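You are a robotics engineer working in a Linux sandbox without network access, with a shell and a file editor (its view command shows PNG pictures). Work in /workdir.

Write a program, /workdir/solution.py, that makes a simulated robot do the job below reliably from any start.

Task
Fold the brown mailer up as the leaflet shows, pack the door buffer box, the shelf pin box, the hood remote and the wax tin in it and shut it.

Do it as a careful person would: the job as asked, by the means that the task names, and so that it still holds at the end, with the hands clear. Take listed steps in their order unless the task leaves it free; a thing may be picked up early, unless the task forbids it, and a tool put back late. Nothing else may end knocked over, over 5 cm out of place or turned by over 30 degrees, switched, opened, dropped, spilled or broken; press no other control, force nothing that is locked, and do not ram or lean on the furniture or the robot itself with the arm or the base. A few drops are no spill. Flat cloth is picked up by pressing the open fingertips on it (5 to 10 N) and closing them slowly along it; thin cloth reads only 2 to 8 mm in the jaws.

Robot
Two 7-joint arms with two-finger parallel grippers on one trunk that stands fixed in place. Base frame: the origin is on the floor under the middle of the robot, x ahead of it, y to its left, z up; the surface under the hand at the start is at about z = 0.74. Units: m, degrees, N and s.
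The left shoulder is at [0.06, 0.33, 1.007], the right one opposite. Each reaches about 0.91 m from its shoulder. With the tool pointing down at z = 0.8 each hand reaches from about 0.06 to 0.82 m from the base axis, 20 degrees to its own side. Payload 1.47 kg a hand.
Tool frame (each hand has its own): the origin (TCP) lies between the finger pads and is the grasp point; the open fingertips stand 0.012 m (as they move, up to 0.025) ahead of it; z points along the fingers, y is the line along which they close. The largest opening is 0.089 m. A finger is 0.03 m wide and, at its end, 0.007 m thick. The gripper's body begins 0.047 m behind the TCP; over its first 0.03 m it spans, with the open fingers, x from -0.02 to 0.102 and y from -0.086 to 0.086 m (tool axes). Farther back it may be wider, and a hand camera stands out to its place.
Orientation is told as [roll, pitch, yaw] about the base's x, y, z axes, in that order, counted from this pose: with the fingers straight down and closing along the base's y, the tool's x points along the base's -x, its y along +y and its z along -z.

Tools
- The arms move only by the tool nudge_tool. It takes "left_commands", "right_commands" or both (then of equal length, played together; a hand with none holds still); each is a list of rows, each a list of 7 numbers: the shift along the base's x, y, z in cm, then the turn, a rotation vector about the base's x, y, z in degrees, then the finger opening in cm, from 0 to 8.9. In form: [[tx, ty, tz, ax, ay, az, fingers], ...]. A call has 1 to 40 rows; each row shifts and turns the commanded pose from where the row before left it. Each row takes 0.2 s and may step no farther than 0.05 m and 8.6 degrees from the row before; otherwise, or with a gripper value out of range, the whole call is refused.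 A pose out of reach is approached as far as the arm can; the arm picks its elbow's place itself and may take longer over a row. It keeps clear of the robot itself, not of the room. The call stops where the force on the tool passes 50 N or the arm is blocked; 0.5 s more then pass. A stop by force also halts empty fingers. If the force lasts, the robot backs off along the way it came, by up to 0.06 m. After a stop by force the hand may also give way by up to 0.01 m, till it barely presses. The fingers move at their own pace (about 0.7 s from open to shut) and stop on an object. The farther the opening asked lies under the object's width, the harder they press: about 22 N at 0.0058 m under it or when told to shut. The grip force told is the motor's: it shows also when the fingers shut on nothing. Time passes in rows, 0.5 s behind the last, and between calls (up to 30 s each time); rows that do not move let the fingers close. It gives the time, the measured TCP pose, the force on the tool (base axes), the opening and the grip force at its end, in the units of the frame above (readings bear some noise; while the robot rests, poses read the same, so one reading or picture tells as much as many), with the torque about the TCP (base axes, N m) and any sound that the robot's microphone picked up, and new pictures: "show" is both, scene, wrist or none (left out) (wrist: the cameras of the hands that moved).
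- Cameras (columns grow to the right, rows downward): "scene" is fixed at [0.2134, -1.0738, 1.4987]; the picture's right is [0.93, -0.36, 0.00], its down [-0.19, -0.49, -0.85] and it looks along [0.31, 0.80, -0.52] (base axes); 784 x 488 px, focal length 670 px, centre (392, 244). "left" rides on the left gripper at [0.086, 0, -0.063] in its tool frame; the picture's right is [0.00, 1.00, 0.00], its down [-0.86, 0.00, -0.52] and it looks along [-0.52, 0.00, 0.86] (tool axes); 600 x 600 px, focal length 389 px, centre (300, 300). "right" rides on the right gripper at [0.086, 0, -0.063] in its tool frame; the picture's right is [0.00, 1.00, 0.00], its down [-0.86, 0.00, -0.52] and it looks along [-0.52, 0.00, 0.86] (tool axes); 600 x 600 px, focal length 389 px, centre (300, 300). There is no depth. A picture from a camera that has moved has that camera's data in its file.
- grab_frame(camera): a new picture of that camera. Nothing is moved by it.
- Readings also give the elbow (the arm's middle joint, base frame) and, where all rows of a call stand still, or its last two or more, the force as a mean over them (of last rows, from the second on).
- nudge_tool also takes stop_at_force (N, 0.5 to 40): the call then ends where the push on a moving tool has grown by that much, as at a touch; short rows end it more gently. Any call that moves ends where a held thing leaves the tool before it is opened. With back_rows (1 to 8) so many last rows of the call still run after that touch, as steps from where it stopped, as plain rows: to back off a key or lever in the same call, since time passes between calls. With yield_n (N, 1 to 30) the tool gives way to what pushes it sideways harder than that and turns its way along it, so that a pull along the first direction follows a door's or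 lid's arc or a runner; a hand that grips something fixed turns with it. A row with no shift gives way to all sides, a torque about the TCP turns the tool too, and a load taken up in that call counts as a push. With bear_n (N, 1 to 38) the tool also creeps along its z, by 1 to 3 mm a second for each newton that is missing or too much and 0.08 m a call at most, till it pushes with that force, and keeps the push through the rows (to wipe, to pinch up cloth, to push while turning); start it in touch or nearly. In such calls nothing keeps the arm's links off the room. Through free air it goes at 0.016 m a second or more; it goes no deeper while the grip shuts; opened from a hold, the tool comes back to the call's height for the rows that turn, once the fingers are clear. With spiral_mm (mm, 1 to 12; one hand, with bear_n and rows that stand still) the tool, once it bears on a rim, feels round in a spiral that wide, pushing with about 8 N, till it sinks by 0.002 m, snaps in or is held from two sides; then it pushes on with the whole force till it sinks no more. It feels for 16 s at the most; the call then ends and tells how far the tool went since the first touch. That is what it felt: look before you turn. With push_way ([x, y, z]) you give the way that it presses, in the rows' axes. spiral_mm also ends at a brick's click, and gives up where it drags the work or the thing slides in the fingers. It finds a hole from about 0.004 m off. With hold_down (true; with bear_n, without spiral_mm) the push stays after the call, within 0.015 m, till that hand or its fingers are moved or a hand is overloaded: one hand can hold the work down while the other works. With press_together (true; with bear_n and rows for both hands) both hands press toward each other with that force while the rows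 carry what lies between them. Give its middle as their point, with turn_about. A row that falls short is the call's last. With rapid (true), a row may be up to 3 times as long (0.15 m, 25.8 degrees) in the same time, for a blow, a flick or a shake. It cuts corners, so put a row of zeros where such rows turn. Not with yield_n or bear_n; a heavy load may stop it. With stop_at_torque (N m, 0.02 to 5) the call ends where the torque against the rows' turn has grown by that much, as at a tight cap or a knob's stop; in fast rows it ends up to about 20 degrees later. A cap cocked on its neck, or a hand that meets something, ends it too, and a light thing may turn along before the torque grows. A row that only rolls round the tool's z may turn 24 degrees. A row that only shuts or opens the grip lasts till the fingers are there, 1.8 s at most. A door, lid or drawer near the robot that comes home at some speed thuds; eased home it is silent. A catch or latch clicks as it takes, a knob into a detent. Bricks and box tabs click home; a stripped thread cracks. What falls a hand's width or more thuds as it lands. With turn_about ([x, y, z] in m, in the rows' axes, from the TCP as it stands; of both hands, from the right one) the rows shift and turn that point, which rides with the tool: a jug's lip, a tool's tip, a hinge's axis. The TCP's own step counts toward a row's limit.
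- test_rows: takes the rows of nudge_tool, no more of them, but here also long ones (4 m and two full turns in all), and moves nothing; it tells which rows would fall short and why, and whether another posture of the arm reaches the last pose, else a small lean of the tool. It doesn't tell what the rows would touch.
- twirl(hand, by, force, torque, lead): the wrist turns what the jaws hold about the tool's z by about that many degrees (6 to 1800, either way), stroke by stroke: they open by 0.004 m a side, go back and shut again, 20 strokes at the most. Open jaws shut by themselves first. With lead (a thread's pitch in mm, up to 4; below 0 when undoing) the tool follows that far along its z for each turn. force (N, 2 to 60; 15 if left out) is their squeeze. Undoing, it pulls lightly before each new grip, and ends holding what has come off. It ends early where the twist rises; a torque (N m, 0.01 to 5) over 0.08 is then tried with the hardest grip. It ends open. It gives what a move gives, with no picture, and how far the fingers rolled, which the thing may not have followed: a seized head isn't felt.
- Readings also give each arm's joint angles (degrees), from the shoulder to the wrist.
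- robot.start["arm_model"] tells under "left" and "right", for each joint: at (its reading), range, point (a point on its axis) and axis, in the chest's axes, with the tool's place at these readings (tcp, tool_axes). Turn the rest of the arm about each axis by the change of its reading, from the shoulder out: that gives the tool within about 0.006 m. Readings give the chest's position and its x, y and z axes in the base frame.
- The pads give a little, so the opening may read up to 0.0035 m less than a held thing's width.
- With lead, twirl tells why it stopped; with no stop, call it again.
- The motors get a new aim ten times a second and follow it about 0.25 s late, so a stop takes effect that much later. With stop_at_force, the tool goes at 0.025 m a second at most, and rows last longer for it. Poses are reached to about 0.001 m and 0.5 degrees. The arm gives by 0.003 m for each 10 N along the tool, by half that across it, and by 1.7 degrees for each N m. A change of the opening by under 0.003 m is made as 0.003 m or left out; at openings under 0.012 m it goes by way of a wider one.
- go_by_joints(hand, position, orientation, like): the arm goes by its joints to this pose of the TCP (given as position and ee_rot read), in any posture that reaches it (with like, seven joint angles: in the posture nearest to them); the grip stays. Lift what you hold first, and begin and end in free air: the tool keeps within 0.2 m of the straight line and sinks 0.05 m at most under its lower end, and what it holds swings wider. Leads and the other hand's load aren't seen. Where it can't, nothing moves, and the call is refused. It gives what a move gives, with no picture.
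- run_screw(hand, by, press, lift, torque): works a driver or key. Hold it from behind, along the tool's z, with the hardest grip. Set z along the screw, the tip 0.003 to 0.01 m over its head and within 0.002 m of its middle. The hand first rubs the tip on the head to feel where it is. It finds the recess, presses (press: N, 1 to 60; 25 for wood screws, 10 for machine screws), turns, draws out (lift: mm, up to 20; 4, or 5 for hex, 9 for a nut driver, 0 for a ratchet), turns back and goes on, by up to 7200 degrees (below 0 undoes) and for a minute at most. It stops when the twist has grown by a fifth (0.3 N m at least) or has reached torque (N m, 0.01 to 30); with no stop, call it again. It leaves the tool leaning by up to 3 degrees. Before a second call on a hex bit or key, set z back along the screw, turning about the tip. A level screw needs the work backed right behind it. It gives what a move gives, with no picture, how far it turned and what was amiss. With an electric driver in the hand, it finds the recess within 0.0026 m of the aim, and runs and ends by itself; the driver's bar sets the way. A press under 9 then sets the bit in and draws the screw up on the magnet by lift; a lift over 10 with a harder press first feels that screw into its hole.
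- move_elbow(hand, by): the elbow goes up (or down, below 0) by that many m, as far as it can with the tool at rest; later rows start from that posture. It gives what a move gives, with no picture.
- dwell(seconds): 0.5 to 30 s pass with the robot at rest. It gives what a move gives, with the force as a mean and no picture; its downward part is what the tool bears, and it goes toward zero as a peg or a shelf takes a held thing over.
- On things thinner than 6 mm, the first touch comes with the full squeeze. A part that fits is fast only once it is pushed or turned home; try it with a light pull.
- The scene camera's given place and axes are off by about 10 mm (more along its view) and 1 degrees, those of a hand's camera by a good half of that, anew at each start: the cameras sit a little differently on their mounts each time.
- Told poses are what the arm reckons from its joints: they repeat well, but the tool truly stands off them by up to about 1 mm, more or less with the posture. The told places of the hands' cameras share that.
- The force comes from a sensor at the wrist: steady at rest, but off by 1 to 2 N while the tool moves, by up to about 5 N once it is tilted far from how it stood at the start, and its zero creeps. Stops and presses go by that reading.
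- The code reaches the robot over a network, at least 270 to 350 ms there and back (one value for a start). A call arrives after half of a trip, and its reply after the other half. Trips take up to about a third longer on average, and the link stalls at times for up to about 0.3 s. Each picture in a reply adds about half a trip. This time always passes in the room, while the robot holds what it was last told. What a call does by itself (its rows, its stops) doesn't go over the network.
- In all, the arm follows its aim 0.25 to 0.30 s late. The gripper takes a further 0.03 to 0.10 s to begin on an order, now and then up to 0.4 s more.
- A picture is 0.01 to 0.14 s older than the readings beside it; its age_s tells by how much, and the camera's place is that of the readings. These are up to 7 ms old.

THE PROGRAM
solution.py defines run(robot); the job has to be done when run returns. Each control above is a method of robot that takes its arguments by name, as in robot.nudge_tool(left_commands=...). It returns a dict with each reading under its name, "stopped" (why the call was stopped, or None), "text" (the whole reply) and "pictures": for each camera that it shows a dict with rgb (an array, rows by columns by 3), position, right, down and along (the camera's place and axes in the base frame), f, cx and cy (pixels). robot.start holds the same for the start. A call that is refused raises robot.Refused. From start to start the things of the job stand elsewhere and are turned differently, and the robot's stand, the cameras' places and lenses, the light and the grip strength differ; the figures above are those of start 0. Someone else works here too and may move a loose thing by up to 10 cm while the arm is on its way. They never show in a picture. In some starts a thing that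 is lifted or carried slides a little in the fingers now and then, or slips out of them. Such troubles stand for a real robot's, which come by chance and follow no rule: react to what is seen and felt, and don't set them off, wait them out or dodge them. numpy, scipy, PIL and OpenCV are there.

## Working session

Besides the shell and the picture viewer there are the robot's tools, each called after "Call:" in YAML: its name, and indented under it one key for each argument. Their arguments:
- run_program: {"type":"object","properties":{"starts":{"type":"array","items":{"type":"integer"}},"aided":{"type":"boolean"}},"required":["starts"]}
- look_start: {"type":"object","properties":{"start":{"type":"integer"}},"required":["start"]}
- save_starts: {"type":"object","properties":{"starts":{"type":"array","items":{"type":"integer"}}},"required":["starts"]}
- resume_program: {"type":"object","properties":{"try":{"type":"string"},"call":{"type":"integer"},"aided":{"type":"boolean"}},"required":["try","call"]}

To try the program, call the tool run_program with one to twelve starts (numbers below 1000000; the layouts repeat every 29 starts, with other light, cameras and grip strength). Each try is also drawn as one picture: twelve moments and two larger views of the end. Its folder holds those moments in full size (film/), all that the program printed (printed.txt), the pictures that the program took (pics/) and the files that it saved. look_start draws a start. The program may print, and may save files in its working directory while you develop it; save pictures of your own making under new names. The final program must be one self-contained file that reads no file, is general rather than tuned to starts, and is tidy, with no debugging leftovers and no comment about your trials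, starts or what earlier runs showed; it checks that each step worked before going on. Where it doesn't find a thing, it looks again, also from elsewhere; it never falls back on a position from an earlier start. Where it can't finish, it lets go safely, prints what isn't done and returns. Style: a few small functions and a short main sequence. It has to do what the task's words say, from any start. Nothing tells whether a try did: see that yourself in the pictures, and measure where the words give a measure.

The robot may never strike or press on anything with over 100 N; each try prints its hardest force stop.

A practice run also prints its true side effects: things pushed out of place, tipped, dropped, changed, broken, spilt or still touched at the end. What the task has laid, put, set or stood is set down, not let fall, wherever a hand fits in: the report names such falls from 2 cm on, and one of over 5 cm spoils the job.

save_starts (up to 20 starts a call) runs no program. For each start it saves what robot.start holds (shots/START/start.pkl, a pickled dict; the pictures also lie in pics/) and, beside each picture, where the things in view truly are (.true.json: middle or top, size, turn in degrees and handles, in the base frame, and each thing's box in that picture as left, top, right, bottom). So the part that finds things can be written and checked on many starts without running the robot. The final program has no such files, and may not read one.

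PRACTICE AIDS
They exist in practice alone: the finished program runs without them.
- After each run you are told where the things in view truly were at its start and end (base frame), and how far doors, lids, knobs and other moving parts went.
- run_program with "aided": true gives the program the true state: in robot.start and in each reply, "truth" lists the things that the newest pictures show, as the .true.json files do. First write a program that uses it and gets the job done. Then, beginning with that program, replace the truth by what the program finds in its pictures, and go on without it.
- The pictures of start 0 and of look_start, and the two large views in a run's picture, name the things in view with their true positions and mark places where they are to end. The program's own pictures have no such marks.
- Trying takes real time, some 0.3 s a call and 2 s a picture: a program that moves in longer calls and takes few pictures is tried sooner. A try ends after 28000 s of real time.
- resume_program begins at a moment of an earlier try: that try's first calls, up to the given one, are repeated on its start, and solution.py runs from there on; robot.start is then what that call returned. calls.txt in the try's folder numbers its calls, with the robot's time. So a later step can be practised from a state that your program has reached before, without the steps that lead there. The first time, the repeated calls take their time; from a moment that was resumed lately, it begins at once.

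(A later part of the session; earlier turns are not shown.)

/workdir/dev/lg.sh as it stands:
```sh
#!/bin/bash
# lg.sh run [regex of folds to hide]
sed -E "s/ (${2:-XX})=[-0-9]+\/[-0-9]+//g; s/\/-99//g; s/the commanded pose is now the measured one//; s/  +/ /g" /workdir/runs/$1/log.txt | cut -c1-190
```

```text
truly, parts that move: brown mailer right inner wall turns from 90 (shut) to 0 (open) degrees: 0 at the start, 0 to 108.9 on the way, 86.5 at the end; brown mailer right wall top turns from 90 (shut) to 0 (open) degrees: 0 at the start, -0.8 to 96 on the way, 92.8 at the end; brown mailer right back ear turns from 90 (shut) to 0 (open) degrees: 0 at the start, -1.1 to 131.5 on the way, 89.5 at the end; brown mailer right outer wall turns from 90 (shut) to 0 (open) degrees: -0 at the start, -0.1 to 90.4 on the way, 89.6 at the end; brown mailer right lid wing turns from 90 (shut) to 0 (open) degrees: 0 at the start, -1 to 163 on the way, 88.9 at the end; brown mailer right front ear turns from 90 (shut) to 0 (open) degrees: -0 at the start, -0.3 to 134.9 on the way, 89.5 at the end; brown mailer back wall turns from 90 (shut) to 0 (open) degrees: -0 at the start, -0 to 91.2 on the way, 91.2 at the end; brown mailer lid turns from 90 (shut) to 0 (open) degrees: -0 at the start, -2.8 to 87.5 on the way, 87.5 at the end
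DONE

start 602: the program ran to its end; ended at 1111 s after 417 calls; force stops 1, the hardest at 50 N; side effects: none; picture: runs/081_start602/film.png
truly, at the start (base frame, m): brown mailer middle [0.552, 0.024, 0.741], turned -120.0 degrees; door buffer box middle [0.594, -0.321, 0.748], turned -137.0 degrees; brown mailer inside top [0.556, 0.022, 0.743], turned -120.0 degrees; shelf pin box middle [0.571, 0.294, 0.749], turned 60.0 degrees; hood remote middle [0.703, -0.27, 0.748], turned 128.0 degrees; wax tin middle [0.712, 0.267, 0.749], turned -151.0 degrees; brown mailer right inner wall middle [0.453, -0.148, 0.741], turned to 0.0 degrees (shut 90.0, open 0.0); brown mailer right wall top middle [0.47, -0.118, 0.741], turned to 0.0 degrees (shut 90.0, open 0.0); brown mailer right outer wall middle [0.487, -0.088, 0.741], turned to -0.0 degrees (shut 90.0, open 0.0); brown mailer right front ear middle [0.414, -0.036, 0.741], turned to -0.0 degrees (shut 90.0, open 0.0); brown mailer right back ear middle [0.569, -0.125, 0.741], turned to 0.0 degrees (shut 90.0, open 0.0); brown mailer left front ear middle [0.536, 0.174, 0.741], turned to -0.0 degrees (shut 90.0, open 0.0); brown mailer front wall middle [0.474, 0.07, 0.741], turned to 0.0 degrees (shut 90.0, open 0.0); brown mailer left outer wall middle [0.617, 0.137, 0.741], turned to -0.0 degrees (shut 90.0, open 0.0); brown mailer right lid wing middle [0.653, -0.161, 0.741], turned to 0.0 degrees (shut 90.0, open 0.0); brown mailer left wall top middle [0.635, 0.167, 0.741], turned to 0.0 degrees (shut 90.0, open 0.0)
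truly, at the end (base frame, m): brown mailer right wall top middle [0.489, -0.073, 0.804], turned to 93.0 degrees (shut 90.0, open 0.0); brown mailer right lid wing middle [0.489, -0.065, 0.782], turned to 89.0 degrees (shut 90.0, open 0.0); brown mailer right outer wall middle [0.489, -0.076, 0.773], turned to 89.6 degrees (shut 90.0, open 0.0); brown mailer right inner wall middle [0.49, -0.069, 0.773], turned to 86.3 degrees (shut 90.0, open 0.0); brown mailer lid middle [0.492, 0.022, 0.805], turned to 88.1 degrees (shut 90.0, open 0.0); brown mailer left wall top middle [0.494, 0.117, 0.804], turned to 91.5 degrees (shut 90.0, open 0.0); brown mailer tuck flap middle [0.435, 0.024, 0.778], turned to 91.4 degrees (shut 90.0, open 0.0); brown mailer front wall middle [0.432, 0.024, 0.773], turned to 89.2 degrees (shut 90.0, open 0.0); brown mailer back wall middle [0.55, 0.021, 0.773], turned to 91.2 degrees (shut 90.0, open 0.0); brown mailer left lid wing middle [0.493, 0.11, 0.782], turned to 89.0 degrees (shut 90.0, open 0.0); brown mailer left outer wall middle [0.494, 0.121, 0.773], turned to 89.6 degrees (shut 90.0, open 0.0); brown mailer left inner wall middle [0.494, 0.114, 0.773], turned to 87.8 degrees (shut 90.0, open 0.0)
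truly, parts that move: brown mailer right inner wall turns from 90 (shut) to 0 (open) degrees: 0 at the start, 0 to 109 on the way, 86.3 at the end; brown mailer right wall top turns from 90 (shut) to 0 (open) degrees: 0 at the start, -0.7 to 99 on the way, 93 at the end; brown mailer right outer wall turns from 90 (shut) to 0 (open) degrees: -0 at the start, -0.1 to 90.4 on the way, 89.6 at the end; brown mailer right front ear turns from 90 (shut) to 0 (open) degrees: -0 at the start, -1 to 137.7 on the way, 89.5 at the end; brown mailer right back ear turns from 90 (shut) to 0 (open) degrees: 0 at the start, -1.1 to 133.4 on the way, 89.5 at the end; brown mailer left front ear turns from 90 (shut) to 0 (open) degrees: -0 at the start, -1 to 135.6 on the way, 89.5 at the end; brown mailer front wall turns from 90 (shut) to 0 (open) degrees: 0 at the start, 0 to 134.6 on the way, 89.2 at the end; brown mailer left outer wall turns from 90 (shut) to 0 (open) degrees: -0 at the start, -0.4 to 90.4 on the way, 89.6 at the end
DONE

start 603: the program ran to its end; ended at 879 s after 369 calls; force stops 0; side effects: none; picture: runs/081_start603/film.png
truly, at the start (base frame, m): brown mailer middle [0.543, 0.103, 0.741], turned -79.0 degrees; door buffer box middle [0.524, -0.201, 0.748], turned -140.0 degrees; brown mailer inside top [0.547, 0.104, 0.743], turned -79.0 degrees; shelf pin box middle [0.624, 0.334, 0.749], turned 20.0 degrees; hood remote middle [0.763, -0.087, 0.748], turned -176.0 degrees; wax tin middle [0.784, 0.284, 0.749], turned -162.0 degrees; brown mailer right inner wall middle [0.579, -0.093, 0.741], turned to 0.0 degrees (shut 90.0, open 0.0); brown mailer right wall top middle [0.573, -0.059, 0.741], turned to 0.0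 degrees (shut 90.0, open 0.0); brown mailer right outer wall middle [0.567, -0.025, 0.741], turned to -0.0 degrees (shut 90.0, open 0.0); brown mailer right front ear middle [0.477, -0.033, 0.741], turned to -0.0 degrees (shut 90.0, open 0.0); brown mailer right back ear middle [0.653, 0.0, 0.741], turned to 0.0 degrees (shut 90.0, open 0.0); brown mailer left inner wall middle [0.506, 0.299, 0.741], turned to 0.0 degrees (shut 90.0, open 0.0); brown mailer left front ear middle [0.433, 0.206, 0.741], turned to -0.0 degrees (shut 90.0, open 0.0); brown mailer left wall top middle [0.512, 0.265, 0.741], turned to 0.0 degrees (shut 90.0, open 0.0); brown mailer left outer wall middle [0.519, 0.231, 0.741], turned to -0.0 degrees (shut 90.0, open 0.0); brown mailer right lid wing middle [0.74, 0.028, 0.741], turned to 0.0 degrees (shut 90.0, open 0.0)
truly, at the end (base frame, m): brown mailer middle [0.49, 0.046, 0.741], turned -90.0 degrees; door buffer box middle [0.582, -0.237, 0.748], turned -147.0 degrees; brown mailer inside top [0.494, 0.046, 0.743], turned -90.0 degrees; shelf pin box middle [0.624, 0.334, 0.749], turned 20.0 degrees; hood remote middle [0.64, -0.222, 0.748], turned -176.0 degrees; wax tin middle [0.71, 0.376, 0.749], turned -162.0 degrees; brown mailer right lid wing middle [0.549, -0.064, 0.863], turned to 1.2 degrees (shut 90.0, open 0.0); brown mailer left lid wing middle [0.55, 0.156, 0.863], turned to -0.1 degrees (shut 90.0, open 0.0); brown mailer tuck flap middle [0.549, 0.046, 0.947], turned to 0.0 degrees (shut 90.0, open 0.0); brown mailer right wall top middle [0.49, -0.049, 0.804], turned to 93.4 degrees (shut 90.0, open 0.0); brown mailer left wall top middle [0.49, 0.141, 0.804], turned to 92.8 degrees (shut 90.0, open 0.0); brown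 mailer lid middle [0.55, 0.046, 0.862], turned to 0.9 degrees (shut 90.0, open 0.0); brown mailer right outer wall middle [0.49, -0.053, 0.773], turned to 89.6 degrees (shut 90.0, open 0.0); brown mailer left outer wall middle [0.49, 0.145, 0.773], turned to 89.6 degrees (shut 90.0, open 0.0); brown mailer right back ear middle [0.523, -0.049, 0.772], turned to 89.5 degrees (shut 90.0, open 0.0); brown mailer right inner wall middle [0.49, -0.045, 0.773], turned to 86.0 degrees (shut 90.0, open 0.0)
truly, parts that move: brown mailer right inner wall turns from 90 (shut) to 0 (open) degrees: 0 at the start, 0 to 108.4 on the way, 86 at the end; brown mailer right wall top turns from 90 (shut) to 0 (open) degrees: 0 at the start, -0.8 to 98.3 on the way, 93.4 at the end; brown mailer right outer wall turns from 90 (shut) to 0 (open) degrees: -0 at the start, -0.2 to 90.4 on the way, 89.6 at the end; brown mailer right front ear turns from 90 (shut) to 0 (open) degrees: -0 at the start, -1.4 to 134.7 on the way, 89.5 at the end; brown mailer right back ear turns from 90 (shut) to 0 (open) degrees: 0 at the start, -1 to 134.3 on the way, 89.5 at the end; brown mailer left inner wall turns from 90 (shut) to 0 (open) degrees: 0 at the start, 0 to 107.5 on the way, 86.5 at the end; brown mailer left front ear turns from 90 (shut) to 0 (open) degrees: -0 at the start, -1.4 to 134.8 on the way, 89.5 at the end; brown mailer left wall top turns from 90 (shut) to 0 (open) degrees: 0 at the start, -0.6 to 98.9 on the way, 92.8 at the end
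FAILED

start 604: the program ran to its end; ended at 1319 s after 513 calls; force stops 0; side effects: none; picture: runs/081_start604/film.png
truly, at the start (base frame, m): brown mailer middle [0.568, -0.081, 0.741], turned -83.0 degrees; door buffer box middle [0.777, -0.347, 0.748], turned 133.0 degrees; brown mailer inside top [0.572, -0.081, 0.743], turned -83.0 degrees; shelf pin box middle [0.437, 0.276, 0.749], turned -94.0 degrees; hood remote middle [0.681, -0.356, 0.748], turned -42.0 degrees; wax tin middle [0.772, 0.178, 0.749], turned -81.0 degrees; brown mailer left front ear middle [0.465, 0.029, 0.741], turned to -0.0 degrees (shut 90.0, open 0.0); brown mailer left inner wall middle [0.544, 0.117, 0.741], turned to 0.0 degrees (shut 90.0, open 0.0); brown mailer left wall top middle [0.548, 0.083, 0.741], turned to 0.0 degrees (shut 90.0, open 0.0); brown mailer left outer wall middle [0.553, 0.048, 0.741], turned to -0.0 degrees (shut 90.0, open 0.0); brown mailer front wall middle [0.478, -0.092, 0.741], turned to 0.0 degrees (shut 90.0, open 0.0); brown mailer left back ear middle [0.642, 0.05, 0.741], turned to 0.0 degrees (shut 90.0, open 0.0)
truly, at the end (base frame, m): brown mailer right wall top middle [0.513, -0.16, 0.804], turned to 92.9 degrees (shut 90.0, open 0.0); brown mailer right lid wing middle [0.513, -0.152, 0.782], turned to 89.0 degrees (shut 90.0, open 0.0); brown mailer right outer wall middle [0.513, -0.163, 0.773], turned to 89.6 degrees (shut 90.0, open 0.0); brown mailer right inner wall middle [0.513, -0.156, 0.773], turned to 86.4 degrees (shut 90.0, open 0.0); brown mailer lid middle [0.513, -0.064, 0.805], turned to 88.4 degrees (shut 90.0, open 0.0); brown mailer left wall top middle [0.513, 0.031, 0.805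], turned to 88.7 degrees (shut 90.0, open 0.0); brown mailer tuck flap middle [0.457, -0.064, 0.778], turned to 91.2 degrees (shut 90.0, open 0.0); brown mailer front wall middle [0.454, -0.064, 0.773], turned to 89.3 degrees (shut 90.0, open 0.0); brown mailer back wall middle [0.571, -0.064, 0.773], turned to 91.0 degrees (shut 90.0, open 0.0); brown mailer left lid wing middle [0.512, 0.023, 0.782], turned to 89.0 degrees (shut 90.0, open 0.0); brown mailer left outer wall middle [0.513, 0.034, 0.773], turned to 89.6 degrees (shut 90.0, open 0.0); brown mailer left inner wall middle [0.513, 0.027, 0.774], turned to 90.6 degrees (shut 90.0, open 0.0)
truly, parts that move: brown mailer left front ear turns from 90 (shut) to 0 (open) degrees: -0 at the start, -1.3 to 135.7 on the way, 89.5 at the end; brown mailer left inner wall turns from 90 (shut) to 0 (open) degrees: 0 at the start, 0 to 108.3 on the way, 90.6 at the end; brown mailer left wall top turns from 90 (shut) to 0 (open) degrees: 0 at the start, -0.6 to 98.2 on the way, 88.7 at the end; brown mailer left outer wall turns from 90 (shut) to 0 (open) degrees: -0 at the start, -0 to 90.4 on the way, 89.6 at the end; brown mailer front wall turns from 90 (shut) to 0 (open) degrees: 0 at the start, 0 to 135.1 on the way, 89.3 at the end; brown mailer left back ear turns from 90 (shut) to 0 (open) degrees: 0 at the start, 0 to 134.4 on the way, 89.5 at the end; brown mailer right front ear turns from 90 (shut) to 0 (open) degrees: -0 at the start, -1.3 to 135.7 on the way, 89.5 at the end; brown mailer right back ear turns from 90 (shut) to 0 (open) degrees: 0 at the start, 0 to 132.2 on the way, 89.5 at the end
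DONE

start 605: the program ran to its end; ended at 1291 s after 516 calls; force stops 0; side effects: none; picture: runs/081_start605/film.png
truly, at the start (base frame, m): brown mailer middle [0.648, 0.06, 0.741], turned 92.0 degrees; door buffer box middle [0.532, -0.242, 0.748], turned -153.0 degrees; brown mailer inside top [0.644, 0.06, 0.743], turned 92.0 degrees; shelf pin box middle [0.495, 0.293, 0.749], turned 57.0 degrees; hood remote middle [0.737, -0.273, 0.748], turned -176.0 degrees; wax tin middle [0.809, 0.214, 0.749], turned 173.0 degrees; brown mailer left inner wall middle [0.654, -0.139, 0.741], turned to 0.0 degrees (shut 90.0, open 0.0); brown mailer left wall top middle [0.653, -0.105, 0.741], turned to 0.0 degrees (shut 90.0, open 0.0); brown mailer right lid wing middle [0.465, 0.165, 0.741], turned to 0.0 degrees (shut 90.0, open 0.0); brown mailer right back ear middle [0.555, 0.178, 0.741], turned to 0.0 degrees (shut 90.0, open 0.0); brown mailer left outer wall middle [0.652, -0.07, 0.741], turned to -0.0 degrees (shut 90.0, open 0.0); brown mailer left back ear middle [0.562, -0.064, 0.741], turned to 0.0 degrees (shut 90.0, open 0.0); brown mailer right inner wall middle [0.642, 0.259, 0.741], turned to 0.0 degrees (shut 90.0, open 0.0); brown mailer right wall top middle [0.643, 0.224, 0.741], turned to 0.0 degrees (shut 90.0, open 0.0); brown mailer right outer wall middle [0.644, 0.19, 0.741], turned to -0.0 degrees (shut 90.0, open 0.0); brown mailer left lid wing middle [0.471, -0.056, 0.741], turned to 0.0 degrees (shut 90.0, open 0.0)
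truly, at the end (base frame, m): brown mailer right wall top middle [0.493, -0.045, 0.804], turned to 93.7 degrees (shut 90.0, open 0.0); brown mailer right outer wall middle [0.493, -0.049, 0.773], turned to 89.6 degrees (shut 90.0, open 0.0); brown mailer right lid wing middle [0.493, -0.038, 0.78], turned to 89.0 degrees (shut 90.0, open 0.0); brown mailer right inner wall middle [0.493, -0.041, 0.773], turned to 85.7 degrees (shut 90.0, open 0.0); brown mailer lid middle [0.491, 0.05, 0.803], turned to 90.2 degrees (shut 90.0, open 0.0); brown mailer left wall top middle [0.488, 0.145, 0.804], turned to 91.5 degrees (shut 90.0, open 0.0); brown mailer tuck flap middle [0.434, 0.048, 0.774], turned to 89.5 degrees (shut 90.0, open 0.0); brown mailer front wall middle [0.431, 0.048, 0.773], turned to 89.2 degrees (shut 90.0, open 0.0); brown mailer back wall middle [0.549, 0.051, 0.773], turned to 91.1 degrees (shut 90.0, open 0.0); brown mailer left lid wing middle [0.488, 0.137, 0.78], turned to 89.4 degrees (shut 90.0, open 0.0); brown mailer left outer wall middle [0.488, 0.148, 0.773], turned to 89.6 degrees (shut 90.0, open 0.0); brown mailer left inner wall middle [0.488, 0.141, 0.773], turned to 87.9 degrees (shut 90.0, open 0.0)
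truly, parts that move: brown mailer left inner wall turns from 90 (shut) to 0 (open) degrees: 0 at the start, 0 to 109.5 on the way, 87.9 at the end; brown mailer left wall top turns from 90 (shut) to 0 (open) degrees: 0 at the start, -0.8 to 98.7 on the way, 91.5 at the end; brown mailer right lid wing turns from 90 (shut) to 0 (open) degrees: 0 at the start, -1.5 to 165.5 on the way, 89 at the end; brown mailer right back ear turns from 90 (shut) to 0 (open) degrees: 0 at the start, -1.1 to 133.3 on the way, 89.5 at the end; brown mailer left outer wall turns from 90 (shut) to 0 (open) degrees: -0 at the start, -0 to 90.4 on the way, 89.6 at the end; brown mailer left back ear turns from 90 (shut) to 0 (open) degrees: 0 at the start, -2.4 to 135.2 on the way, 89.5 at the end; brown mailer right inner wall turns from 90 (shut) to 0 (open) degrees: 0 at the start, 0 to 110.2 on the way, 85.7 at the end; brown mailer right wall top turns from 90 (shut) to 0 (open) degrees: 0 at the start, -0.6 to 98.2 on the way, 93.7 at the end
DONE

start 606: the program ran to its end; ended at 1127 s after 451 calls; force stops 0; side effects: none; picture: runs/081_start606/film.png
truly, at the start (base frame, m): brown mailer middle [0.53, 0.057, 0.741], turned -77.0 degrees; door buffer box middle [0.623, -0.245, 0.748], turned -118.0 degrees; brown mailer inside top [0.533, 0.058, 0.743], turned -77.0 degrees; shelf pin box middle [0.587, 0.337, 0.749], turned -146.0 degrees; hood remote middle [0.802, -0.159, 0.748], turned -133.0 degrees; wax tin middle [0.763, 0.301, 0.749], turned -136.0 degrees; brown mailer right front ear middle [0.47, -0.082, 0.741], turned to -0.0 degrees (shut 90.0, open 0.0); brown mailer right inner wall middle [0.575, -0.137, 0.741], turned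 to 0.0 degrees (shut 90.0, open 0.0); brown mailer right wall top middle [0.567, -0.104, 0.741], turned to 0.0 degrees (shut 90.0, open 0.0); brown mailer right outer wall middle [0.559, -0.07, 0.741], turned to -0.0 degrees (shut 90.0, open 0.0); brown mailer front wall middle [0.442, 0.036, 0.741], turned to 0.0 degrees (shut 90.0, open 0.0); brown mailer left front ear middle [0.415, 0.154, 0.741], turned to -0.0 degrees (shut 90.0, open 0.0); brown mailer left inner wall middle [0.484, 0.25, 0.741], turned to 0.0 degrees (shut 90.0, open 0.0); brown mailer left wall top middle [0.492, 0.217, 0.741], turned to 0.0 degrees (shut 90.0, open 0.0); brown mailer left outer wall middle [0.5, 0.183, 0.741], turned to -0.0 degrees (shut 90.0, open 0.0); brown mailer right back ear middle [0.644, -0.041, 0.741], turned to 0.0 degrees (shut 90.0, open 0.0)
truly, at the end (base frame, m): brown mailer right wall top middle [0.495, -0.049, 0.804], turned to 93.7 degrees (shut 90.0, open 0.0); brown mailer right outer wall middle [0.495, -0.052, 0.773], turned to 89.6 degrees (shut 90.0, open 0.0); brown mailer right lid wing middle [0.495, -0.041, 0.779], turned to 89.0 degrees (shut 90.0, open 0.0); brown mailer right inner wall middle [0.495, -0.045, 0.773], turned to 85.6 degrees (shut 90.0, open 0.0); brown mailer lid middle [0.491, 0.046, 0.802], turned to 91.1 degrees (shut 90.0, open 0.0); brown mailer left wall top middle [0.487, 0.141, 0.804], turned to 92.2 degrees (shut 90.0, open 0.0); brown mailer front wall middle [0.432, 0.044, 0.773], turned to 89.2 degrees (shut 90.0, open 0.0); brown mailer tuck flap middle [0.435, 0.044, 0.772], turned to 88.5 degrees (shut 90.0, open 0.0); brown mailer back wall middle [0.549, 0.049, 0.773], turned to 91.2 degrees (shut 90.0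, open 0.0); brown mailer left outer wall middle [0.487, 0.145, 0.773], turned to 89.6 degrees (shut 90.0, open 0.0); brown mailer left lid wing middle [0.488, 0.133, 0.779], turned to 89.9 degrees (shut 90.0, open 0.0); brown mailer left inner wall middle [0.487, 0.138, 0.773], turned to 87.1 degrees (shut 90.0, open 0.0)
truly, parts that move: brown mailer right front ear turns from 90 (shut) to 0 (open) degrees: -0 at the start, -0.3 to 139.9 on the way, 89.5 at the end; brown mailer right inner wall turns from 90 (shut) to 0 (open) degrees: 0 at the start, 0 to 109.1 on the way, 85.6 at the end; brown mailer right wall top turns from 90 (shut) to 0 (open) degrees: 0 at the start, -0.5 to 98.3 on the way, 93.7 at the end; brown mailer right outer wall turns from 90 (shut) to 0 (open) degrees: -0 at the start, -0.2 to 90.4 on the way, 89.6 at the end; brown mailer front wall turns from 90 (shut) to 0 (open) degrees: 0 at the start, 0 to 134.2 on the way, 89.2 at the end; brown mailer left front ear turns from 90 (shut) to 0 (open) degrees: -0 at the start, -0.3 to 136.6 on the way, 89.5 at the end; brown mailer left inner wall turns from 90 (shut) to 0 (open) degrees: 0 at the start, 0 to 107.1 on the way, 87.1 at the end; brown mailer left wall top turns from 90 (shut) to 0 (open) degrees: 0 at the start, -0.7 to 98.9 on the way, 92.2 at the end
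DONE

start 607: the program ran to its end; ended at 1204 s after 466 calls; force stops 0; side effects: none; picture: runs/081_start607/film.png
truly, at the start (base frame, m): brown mailer middle [0.533, -0.064, 0.741], turned -119.0 degrees; door buffer box middle [0.783, -0.355, 0.748], turned -150.0 degrees; brown mailer inside top [0.536, -0.066, 0.743], turned -119.0 degrees; shelf pin box middle [0.704, 0.214, 0.749], turned 128.0 degrees; hood remote middle [0.664, -0.431, 0.748], turned -109.0 degrees; wax tin middle [0.536, 0.231, 0.749], turned -60.0 degrees; brown mailer right inner wall middle [0.435, -0.238, 0.741], turned to 0.0 degrees (shut 90.0, open 0.0); brown mailer right wall top middle [0.452, -0.208, 0.741], turned to 0.0 degrees (shut 90.0, open 0.0); brown mailer right outer wall middle [0.469, -0.177, 0.741], turned to -0.0 degrees (shut 90.0, open 0.0); brown mailer right back ear middle [0.551, -0.213, 0.741], turned to 0.0 degrees (shut 90.0, open 0.0); brown mailer left front ear middle [0.514, 0.085, 0.741], turned to -0.0 degrees (shut 90.0, open 0.0); brown mailer right front ear middle [0.396, -0.126, 0.741], turned to -0.0 degrees (shut 90.0, open 0.0); brown mailer right lid wing middle [0.636, -0.248, 0.741], turned to 0.0 degrees (shut 90.0, open 0.0); brown mailer front wall middle [0.454, -0.02, 0.741], turned to 0.0 degrees (shut 90.0, open 0.0); brown mailer left outer wall middle [0.596, 0.05, 0.741], turned to -0.0 degrees (shut 90.0, open 0.0); brown mailer left wall top middle [0.613, 0.08, 0.741], turned to 0.0 degrees (shut 90.0, open 0.0)
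truly, at the end (base frame, m): brown mailer right wall top middle [0.497, -0.161, 0.804], turned to 93.0 degrees (shut 90.0, open 0.0); brown mailer right outer wall middle [0.497, -0.164, 0.773], turned to 89.6 degrees (shut 90.0, open 0.0); brown mailer right lid wing middle [0.497, -0.153, 0.78], turned to 89.0 degrees (shut 90.0, open 0.0); brown mailer right inner wall middle [0.497, -0.157, 0.773], turned to 86.4 degrees (shut 90.0, open 0.0); brown mailer lid middle [0.493, -0.066, 0.803], turned to 90.4 degrees (shut 90.0, open 0.0); brown mailer left wall top middle [0.489, 0.029, 0.805], turned to 88.0 degrees (shut 90.0, open 0.0); brown mailer tuck flap middle [0.437, -0.068, 0.774], turned to 89.3 degrees (shut 90.0, open 0.0); brown mailer front wall middle [0.434, -0.068, 0.773], turned to 89.4 degrees (shut 90.0, open 0.0); brown mailer back wall middle [0.551, -0.063, 0.773], turned to 90.9 degrees (shut 90.0, open 0.0); brown mailer left lid wing middle [0.489, 0.022, 0.78], turned to 89.0 degrees (shut 90.0, open 0.0); brown mailer left outer wall middle [0.489, 0.033, 0.773], turned to 89.6 degrees (shut 90.0, open 0.0); brown mailer left inner wall middle [0.489, 0.026, 0.774], turned to 91.3 degrees (shut 90.0, open 0.0)
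truly, parts that move: brown mailer right inner wall turns from 90 (shut) to 0 (open) degrees: 0 at the start, 0 to 109.3 on the way, 86.4 at the end; brown mailer right wall top turns from 90 (shut) to 0 (open) degrees: 0 at the start, -0.7 to 98.6 on the way, 93 at the end; brown mailer right outer wall turns from 90 (shut) to 0 (open) degrees: -0 at the start, -0.2 to 90.4 on the way, 89.6 at the end; brown mailer right back ear turns from 90 (shut) to 0 (open) degrees: 0 at the start, -1 to 133.2 on the way, 89.5 at the end; brown mailer left front ear turns from 90 (shut) to 0 (open) degrees: -0 at the start, -0.2 to 139.6 on the way, 89.5 at the end; brown mailer right front ear turns from 90 (shut) to 0 (open) degrees: -0 at the start, -0.2 to 138.9 on the way, 89.5 at the end; brown mailer right lid wing turns from 90 (shut) to 0 (open) degrees: 0 at the start, -1.1 to 156.7 on the way, 89 at the end; brown mailer front wall turns from 90 (shut) to 0 (open) degrees: 0 at the start, 0 to 134.2 on the way, 89.4 at the end
DONE

start 608: the program ran to its end; ended at 1205 s after 483 calls; force stops 0; side effects: none; picture: runs/081_start608/film.png
truly, at the start (base frame, m): brown mailer middle [0.518, -0.038, 0.741], turned -103.0 degrees; door buffer box middle [0.471, -0.33, 0.748], turned 119.0 degrees; brown mailer inside top [0.522, -0.038, 0.743], turned -103.0 degrees; shelf pin box middle [0.569, 0.278, 0.749], turned -135.0 degrees; hood remote middle [0.811, -0.327, 0.748], turned 10.0 degrees; wax tin middle [0.449, 0.2, 0.749], turned 142.0 degrees; brown mailer right inner wall middle [0.474, -0.232, 0.741], turned to 0.0 degrees (shut 90.0, open 0.0); brown mailer right wall top middle [0.481, -0.198, 0.741], turned to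 0.0 degrees (shut 90.0, open 0.0); brown mailer right front ear middle [0.404, -0.136, 0.741], turned to -0.0 degrees (shut 90.0, open 0.0); brown mailer right outer wall middle [0.489, -0.164, 0.741], turned to -0.0 degrees (shut 90.0, open 0.0); brown mailer left front ear middle [0.459, 0.101, 0.741], turned to -0.0 degrees (shut 90.0, open 0.0); brown mailer right back ear middle [0.578, -0.176, 0.741], turned to 0.0 degrees (shut 90.0, open 0.0); brown mailer front wall middle [0.431, -0.017, 0.741], turned to 0.0 degrees (shut 90.0, open 0.0); brown mailer left outer wall middle [0.548, 0.089, 0.741], turned to -0.0 degrees (shut 90.0, open 0.0); brown mailer left wall top middle [0.556, 0.123, 0.741], turned to 0.0 degrees (shut 90.0, open 0.0); brown mailer left inner wall middle [0.563, 0.156, 0.741], turned to 0.0 degrees (shut 90.0, open 0.0)
truly, at the end (base frame, m): brown mailer right wall top middle [0.495, -0.138, 0.804], turned to 92.9 degrees (shut 90.0, open 0.0); brown mailer right outer wall middle [0.495, -0.141, 0.773], turned to 89.6 degrees (shut 90.0, open 0.0); brown mailer right lid wing middle [0.496, -0.13, 0.78], turned to 89.0 degrees (shut 90.0, open 0.0); brown mailer right inner wall middle [0.495, -0.134, 0.773], turned to 86.4 degrees (shut 90.0, open 0.0); brown mailer lid middle [0.495, -0.043, 0.803], turned to 90.4 degrees (shut 90.0, open 0.0); brown mailer left wall top middle [0.494, 0.052, 0.804], turned to 90.6 degrees (shut 90.0, open 0.0); brown mailer tuck flap middle [0.438, -0.043, 0.774], turned to 89.2 degrees (shut 90.0, open 0.0); brown mailer front wall middle [0.436, -0.043, 0.773], turned to 89.4 degrees (shut 90.0, open 0.0); brown mailer back wall middle [0.553, -0.042, 0.773], turned to 90.9 degrees (shut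 90.0, open 0.0); brown mailer left lid wing middle [0.495, 0.045, 0.78], turned to 89.0 degrees (shut 90.0, open 0.0); brown mailer left outer wall middle [0.494, 0.056, 0.773], turned to 89.6 degrees (shut 90.0, open 0.0); brown mailer left inner wall middle [0.494, 0.048, 0.773], turned to 88.8 degrees (shut 90.0, open 0.0)
truly, parts that move: brown mailer right inner wall turns from 90 (shut) to 0 (open) degrees: 0 at the start, 0 to 108.7 on the way, 86.4 at the end; brown mailer right wall top turns from 90 (shut) to 0 (open) degrees: 0 at the start, -0.7 to 99 on the way, 92.9 at the end; brown mailer right front ear turns from 90 (shut) to 0 (open) degrees: -0 at the start, -0.7 to 137.4 on the way, 89.5 at the end; brown mailer right outer wall turns from 90 (shut) to 0 (open) degrees: -0 at the start, -0.2 to 90.5 on the way, 89.6 at the end; brown mailer left front ear turns from 90 (shut) to 0 (open) degrees: -0 at the start, -0.7 to 136.9 on the way, 89.5 at the end; brown mailer right back ear turns from 90 (shut) to 0 (open) degrees: 0 at the start, -1.1 to 134.6 on the way, 89.5 at the end; brown mailer front wall turns from 90 (shut) to 0 (open) degrees: 0 at the start, 0 to 134.5 on the way, 89.4 at the end; brown mailer left outer wall turns from 90 (shut) to 0 (open) degrees: -0 at the start, -0.1 to 90.4 on the way, 89.6 at the end
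DONE

start 609: the program ran to its end; ended at 1150 s after 437 calls; force stops 0; side effects: none; picture: runs/081_start609/film.png
truly, at the start (base frame, m): brown mailer middle [0.529, -0.102, 0.741], turned -99.0 degrees; door buffer box middle [0.627, -0.422, 0.748], turned -73.0 degrees; brown mailer inside top [0.533, -0.103, 0.743], turned -99.0 degrees; shelf pin box middle [0.659, 0.282, 0.749], turned 52.0 degrees; hood remote middle [0.654, -0.322, 0.748], turned 106.0 degrees; wax tin middle [0.744, 0.078, 0.749], turned 146.0 degrees; brown mailer right front ear middle [0.421, -0.207, 0.741], turned to -0.0 degrees (shut 90.0, open 0.0); brown mailer right outer wall middle [0.507, -0.231, 0.741], turned to -0.0 degrees (shut 90.0, open 0.0); brown mailer right wall top middle [0.502, -0.265, 0.741], turned to 0.0 degrees (shut 90.0, open 0.0); brown mailer right inner wall middle [0.496, -0.299, 0.741], turned to 0.0 degrees (shut 90.0, open 0.0); brown mailer front wall middle [0.44, -0.088, 0.741], turned to 0.0 degrees (shut 90.0, open 0.0); brown mailer right back ear middle [0.597, -0.237, 0.741], turned to 0.0 degrees (shut 90.0, open 0.0); brown mailer back wall middle [0.618, -0.117, 0.741], turned to -0.0 degrees (shut 90.0, open 0.0); brown mailer left front ear middle [0.461, 0.032, 0.741], turned to -0.0 degrees (shut 90.0, open 0.0); brown mailer right lid wing middle [0.688, -0.241, 0.741], turned to 0.0 degrees (shut 90.0, open 0.0); brown mailer left outer wall middle [0.55, 0.026, 0.741], turned to -0.0 degrees (shut 90.0, open 0.0)
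truly, at the end (base frame, m): brown mailer right wall top middle [0.488, -0.156, 0.804], turned to 92.9 degrees (shut 90.0, open 0.0); brown mailer right outer wall middle [0.488, -0.159, 0.773], turned to 89.6 degrees (shut 90.0, open 0.0); brown mailer right lid wing middle [0.489, -0.148, 0.779], turned to 89.0 degrees (shut 90.0, open 0.0); brown mailer right inner wall middle [0.488, -0.152, 0.773], turned to 86.4 degrees (shut 90.0, open 0.0); brown mailer lid middle [0.492, -0.061, 0.802], turned to 91.5 degrees (shut 90.0, open 0.0); brown mailer left wall top middle [0.495, 0.035, 0.805], turned to 88.7 degrees (shut 90.0, open 0.0); brown mailer front wall middle [0.432, -0.059, 0.773], turned to 89.5 degrees (shut 90.0, open 0.0); brown mailer tuck flap middle [0.435, -0.059, 0.772], turned to 88.1 degrees (shut 90.0, open 0.0); brown mailer back wall middle [0.55, -0.063, 0.773], turned to 90.8 degrees (shut 90.0, open 0.0); brown mailer left outer wall middle [0.495, 0.038, 0.773], turned to 89.6 degrees (shut 90.0, open 0.0); brown mailer left lid wing middle [0.495, 0.027, 0.779], turned to 89.1 degrees (shut 90.0, open 0.0); brown mailer left inner wall middle [0.494, 0.031, 0.774], turned to 90.6 degrees (shut 90.0, open 0.0)
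truly, parts that move: brown mailer right front ear turns from 90 (shut) to 0 (open) degrees: -0 at the start, -0.9 to 136.6 on the way, 89.5 at the end; brown mailer right outer wall turns from 90 (shut) to 0 (open) degrees: -0 at the start, -0 to 90.4 on the way, 89.6 at the end; brown mailer right wall top turns from 90 (shut) to 0 (open) degrees: 0 at the start, -0.5 to 96.9 on the way, 92.9 at the end; brown mailer right inner wall turns from 90 (shut) to 0 (open) degrees: 0 at the start, 0 to 109.1 on the way, 86.4 at the end; brown mailer front wall turns from 90 (shut) to 0 (open) degrees: 0 at the start, 0 to 134.5 on the way, 89.5 at the end; brown mailer right back ear turns from 90 (shut) to 0 (open) degrees: 0 at the start, -1 to 133.8 on the way, 89.5 at the end; brown mailer back wall turns from 90 (shut) to 0 (open) degrees: -0 at the start, -0 to 90.8 on the way, 90.8 at the end; brown mailer left front ear turns from 90 (shut) to 0 (open) degrees: -0 at the start, -0.9 to 137.2 on the way, 89.5 at the end
DONE

start 610: the program ran to its end; ended at 1144 s after 438 calls; force stops 0; side effects: none; picture: runs/081_start610/film.png
truly, at the start (base frame, m): brown mailer middle [0.539, -0.02, 0.741], turned -69.0 degrees; door buffer box middle [0.476, -0.307, 0.748], turned -161.0 degrees; brown mailer inside top [0.543, -0.019, 0.743], turned -69.0 degrees; shelf pin box middle [0.802, 0.246, 0.749], turned -167.0 degrees; hood remote middle [0.716, -0.285, 0.748], turned -38.0 degrees; wax tin middle [0.691, 0.316, 0.749], turned -127.0 degrees; brown mailer right front ear middle [0.5, -0.166, 0.741], turned to -0.0 degrees (shut 90.0, open 0.0); brown mailer right wall top middle [0.599, -0.174, 0.741], turned to 0.0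 degrees (shut 90.0, open 0.0); brown mailer right inner wall middle [0.612, -0.206, 0.741], turned to 0.0 degrees (shut 90.0, open 0.0); brown mailer right outer wall middle [0.587, -0.141, 0.741], turned to -0.0 degrees (shut 90.0, open 0.0); brown mailer front wall middle [0.455, -0.053, 0.741], turned to 0.0 degrees (shut 90.0, open 0.0); brown mailer right back ear middle [0.667, -0.101, 0.741], turned to 0.0 degrees (shut 90.0, open 0.0); brown mailer back wall middle [0.624, 0.013, 0.741], turned to -0.0 degrees (shut 90.0, open 0.0); yellow t-shirt middle [0.644, 0.851, 0.742], its own corners (two of the hem, then the upper outer ends) [[0.453, 0.683, 0.742], [0.427, 0.983, 0.743], [0.725, 1.089, 0.743], [0.765, 0.63, 0.743]], the middle of its top edge [0.824, 0.866, 0.742], 100% lying open; brown mailer left front ear middle [0.412, 0.06, 0.741], turned to -0.0 degrees (shut 90.0, open 0.0); brown mailer right lid wing middle [0.747, -0.058, 0.741], turned to 0.0 degrees (shut 90.0, open 0.0)
truly, at the end (base frame, m): brown mailer right wall top middle [0.502, -0.117, 0.804], turned to 92.8 degrees (shut 90.0, open 0.0); brown mailer right outer wall middle [0.502, -0.121, 0.773], turned to 89.6 degrees (shut 90.0, open 0.0); brown mailer right lid wing middle [0.502, -0.109, 0.779], turned to 89.0 degrees (shut 90.0, open 0.0); brown mailer right inner wall middle [0.502, -0.113, 0.773], turned to 86.5 degrees (shut 90.0, open 0.0); brown mailer lid middle [0.495, -0.022, 0.802], turned to 90.9 degrees (shut 90.0, open 0.0); brown mailer left wall top middle [0.488, 0.073, 0.805], turned to 89.2 degrees (shut 90.0, open 0.0); brown mailer tuck flap middle [0.439, -0.026, 0.772], turned to 88.7 degrees (shut 90.0, open 0.0); brown mailer front wall middle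 [0.436, -0.027, 0.773], turned to 89.2 degrees (shut 90.0, open 0.0); brown mailer back wall middle [0.553, -0.018, 0.773], turned to 91.2 degrees (shut 90.0, open 0.0); brown mailer left lid wing middle [0.489, 0.065, 0.779], turned to 89.0 degrees (shut 90.0, open 0.0); brown mailer left outer wall middle [0.488, 0.076, 0.773], turned to 89.6 degrees (shut 90.0, open 0.0); brown mailer left inner wall middle [0.488, 0.069, 0.774], turned to 90.2 degrees (shut 90.0, open 0.0)
truly, parts that move: brown mailer right front ear turns from 90 (shut) to 0 (open) degrees: -0 at the start, -1.3 to 137.9 on the way, 89.5 at the end; brown mailer right wall top turns from 90 (shut) to 0 (open) degrees: 0 at the start, -0.8 to 98.8 on the way, 92.8 at the end; brown mailer right inner wall turns from 90 (shut) to 0 (open) degrees: 0 at the start, 0 to 108.9 on the way, 86.5 at the end; brown mailer right outer wall turns from 90 (shut) to 0 (open) degrees: -0 at the start, -0.1 to 91.2 on the way, 89.6 at the end; brown mailer front wall turns from 90 (shut) to 0 (open) degrees: 0 at the start, 0 to 135.3 on the way, 89.2 at the end; brown mailer right back ear turns from 90 (shut) to 0 (open) degrees: 0 at the start, -1.2 to 132.5 on the way, 89.5 at the end; brown mailer back wall turns from 90 (shut) to 0 (open) degrees: -0 at the start, -0 to 91.2 on the way, 91.2 at the end; brown mailer left front ear turns from 90 (shut) to 0 (open) degrees: -0 at the start, -1.3 to 136.3 on the way, 89.5 at the end
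DONE
```

```bash
cd /workdir; dev/lg.sh 081_start600 'feL|beL|feR|beR' | sed -n '/fold_side/,$p' | head -50; echo; dev/lg.sh 081_start603 'feL|beL|feR|beR|oR|toR|iR|oL|toL|iL' | tail -22
```

```text
== 177 fold_side -1 t=434
 walls 85/86 82/57 [0.4 2.8]
 walls 92/92 88/57 [0.2 2.6]
 walls 90/90 87/57 [0.6 2.5]
 walls 88/89 86/57 [0.6 2.5]
 roll_in False
#243 F(489.2,31.3,2.2) 0.54 err[0.2 1.3 0.2] f=87 b=67/83 l=9 oR=53/90 toR=45/74 iR=61/105
== 243 fold_side -1 t=597
 walls 87/91 82/83 [12.3 -1.5]
 walls 87/91 48/83 [ 35.6 -14.6]
 walls 83/83 40/83 [36.3 -8.8]
 walls 87/91 16/83 [37.1 -7.1]
 walls 87/91 0/83 [38.1 -1.8]
#283 F(579.0,25.6,-9.6) 0.79 err[-2. 0.6 -0.6] f=85/83 b=81/83 l=8 oR=53/90 toR=49/75 iR=65/104
#290 aside door buffer box F(592.0,-307.0,4.0) [ 623. -313.]
#306 aside wax tin F(581.3,307.3,0.0) [536. 320.]
== 315 fold_side -1 t=758
 walls 91/91 81/83 [13.3 0.7]
 walls 87/91 48/83 [34.9 -6.1]
 walls 90/91 41/83 [ 49.6 -29.8]
 walls 79/83 0/83 [ 45.5 -25.9]
 walls 79/83 0/83 [ 45.3 -25.4]
#355 F(644.1,13.6,-29.4) 0.78 err[-0.9 1.6 -0.4] f=85/83 b=78/83 l=7/1 oR=56/90 toR=44/75 iR=60/104
#362 aside shelf pin box F(725.0,307.0,42.0) [701. 320.]
== 371 fold_side -1 t=890
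 walls 91/91 82/83 [14.1 -0.6]
 walls 87/91 56/83 [33.6 -4. ]
 >389 left hand out of reach, approached as far as the arm can: row 3 (row 3: the arm is stretched; short by 0.004 m and 1.0 degrees)
 walls 91/91 25/83 [ 48. -16.1]
 >394 left hand out of reach, approached as far as the arm can: row 2 (row 2: the arm is stretched; short by 0.026 m and 3.0 degrees)
 SHORT 394 left [-18.2 19.5 -1.8] [-0.3 -0.2 3.1] [-0.8 -0.3 -0.6] [21. 70. 1. 28. -0. 81. 72.]
 >395 left hand out of reach, approached as far as the arm can: row 1 (row 1: the arm is stretched; short by 0.029 m and 3.0 degrees)
 SHORT 395 left [-17.7 18.5 11.3] [-0.3 -0.2 3.1] [-0.7 -0.1 -0.8] [22. 75. 1. 20. -0. 85. 72.]
 >396 left hand out of reach, approached as far as the arm can: row 7 (row 7: the arm is stretched; short by 0.004 m and 0.0 degrees)
 SHORT 396 left [-18.1 16.2 20.3] [-0.2 -0.1 2.6] [-0.5 0.2 -0.3] [22. 74. 0. 21. -0. 84. 71.]
 >397 left hand out of reach, approached as far as the arm can: row 1 (row 1: the arm is stretched; short by 0.027 m and 2.0 degrees)
 SHORT 397 left [-11.8 20.2 19. ] [-0.2 -0.1 2.1] [-0.2 0.1 -0.5] [22. 74. 1. 21. -0. 84. 71.]
 walls 83/83 15/83 [ 57.2 -12.2]
 >399 left hand out of reach, approached as far as the arm can: row 2 (row 2: the arm is stretched; short by 0.036 m and 1.0 degrees)
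 SHORT 399 left [-26.6 15.5 17.1] [-0.3 -0.7 -0.8] [-0.5 -0.2 -0.4] [22. 71. 0. 24. -0. 85. 71.]
 >400 left hand out of reach, approached as far as the arm can: row 1 (row 1: the arm is stretched; short by 0.021 m and 1.0 degrees)
 SHORT 400 left [-27.3 15.9 29.5] [-0.2 -0.6 -0.8] [-1.1 -0.2 -0.6] [22. 69. 1. 27. -0. 83. 71.]
 >401 left hand out of reach, approached as far as the arm can: row 9 (row 9: the arm is stretched; short by 0.003 m and 0.0 degrees)
 SHORT 401 left [-25.4 13.9 34. ] [-0.3 -0.7 -0.8] [-0.3 0.1 -0.4] [22. 72. 1. 23. -1. 84. 71.]
 >402 left hand out of reach, approached as far as the arm can: row 1 (row 1: the arm is stretched; short by 0.019 m and 1.0 degrees)
 SHORT 402 left [-19.1 18.2 32.2] [-0.4 -0.7 -0.3] [-0.7 0.1 -0.4] [22. 71. 1. 25. -1. 83. 71.]
 walls 83/83 81/83 [59.6 -2. ]
#413 F(712.6,4.2,-40.3) 0.67 err[16.6 21.2 -0.3] f=84/83 b=80/83 l=11/2 oR=41/90 toR=46/75 iR=60/104
FAILED Failed('rolling the right wall in did not work') ['guarded:1667', 'f:1768', 'do_job:1764']

 walls 87/85 89/90 [ 0.9 -0.9]
 walls 87/85 89/89 [ 0.7 -0.9]
 >217 heard: click, click
 roll_in True
#232 F(491.2,47.6,-0.2) 0.97 err[ 1.2 0.6 -0.2] f=88 b=89/89 l=1
== 232 fold_side 1 t=570
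 >238 left hand out of reach, approached as far as the arm can: row 1 (row 1: joint 7 at its end (1 is at the shoulder); short by 0.025 m and 3.0 degrees)
 SHORT 238 left [-15.1 47.5 81.8] [ 6. 0.2 -0.1] [0. 0. 0.1] [ 17. -2. -13. 136. -1. 46. -176.]
 >239 left hand out of reach, approached as far as the arm can: row 1 (row 1: joint 7 at its end (1 is at the shoulder); short by 0.028 m and 2.0 degrees)
 SHORT 239 left [-14.7 48.2 101.1] [ 6. 0.2 -0.1] [-0.1 -0.1 -0.1] [ 17. -2. -13. 136. -0. 46. -176.]
 >274 heard: click, click
 roll_in True
#283 F(491.3,46.9,-0.1) 0.96 err[ 1.3 0.9 -0.1] f=89 b=89/89 l=1
== 283 carry_in hood remote t=698
#298 F(490.9,46.7,-0.2) 0.97 err[ 0.9 0.7 -0.2] f=89 b=89/89 l=1/1
== 298 pull_out -1 t=728
#313 F(490.4,46.9,-0.2) 0.97 err[ 0.4 0.9 -0.2] f=90 b=89/89 l=1/1
#327 F(490.9,46.8,-0.2) 0.97 err[ 0.9 0.8 -0.2] f=89 b=89/89 l=1/1
#341 F(490.8,46.7,-0.2) 0.97 err[ 0.8 0.7 -0.2] f=89 b=89/89 l=1/1
#355 F(490.9,47.0,-0.2) 0.97 err[ 0.9 1. -0.2] f=89 b=89/89 l=1/1
#369 F(490.5,46.9,-0.2) 0.97 err[ 0.5 0.9 -0.2] f=90 b=89/89 l=1/1
FAILED Failed('the hood remote could not be taken') ['guarded:1667', 'f:1768', 'do_job:1764', 'pack:1501', 'carry_in:1478', 'pick:932']
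```

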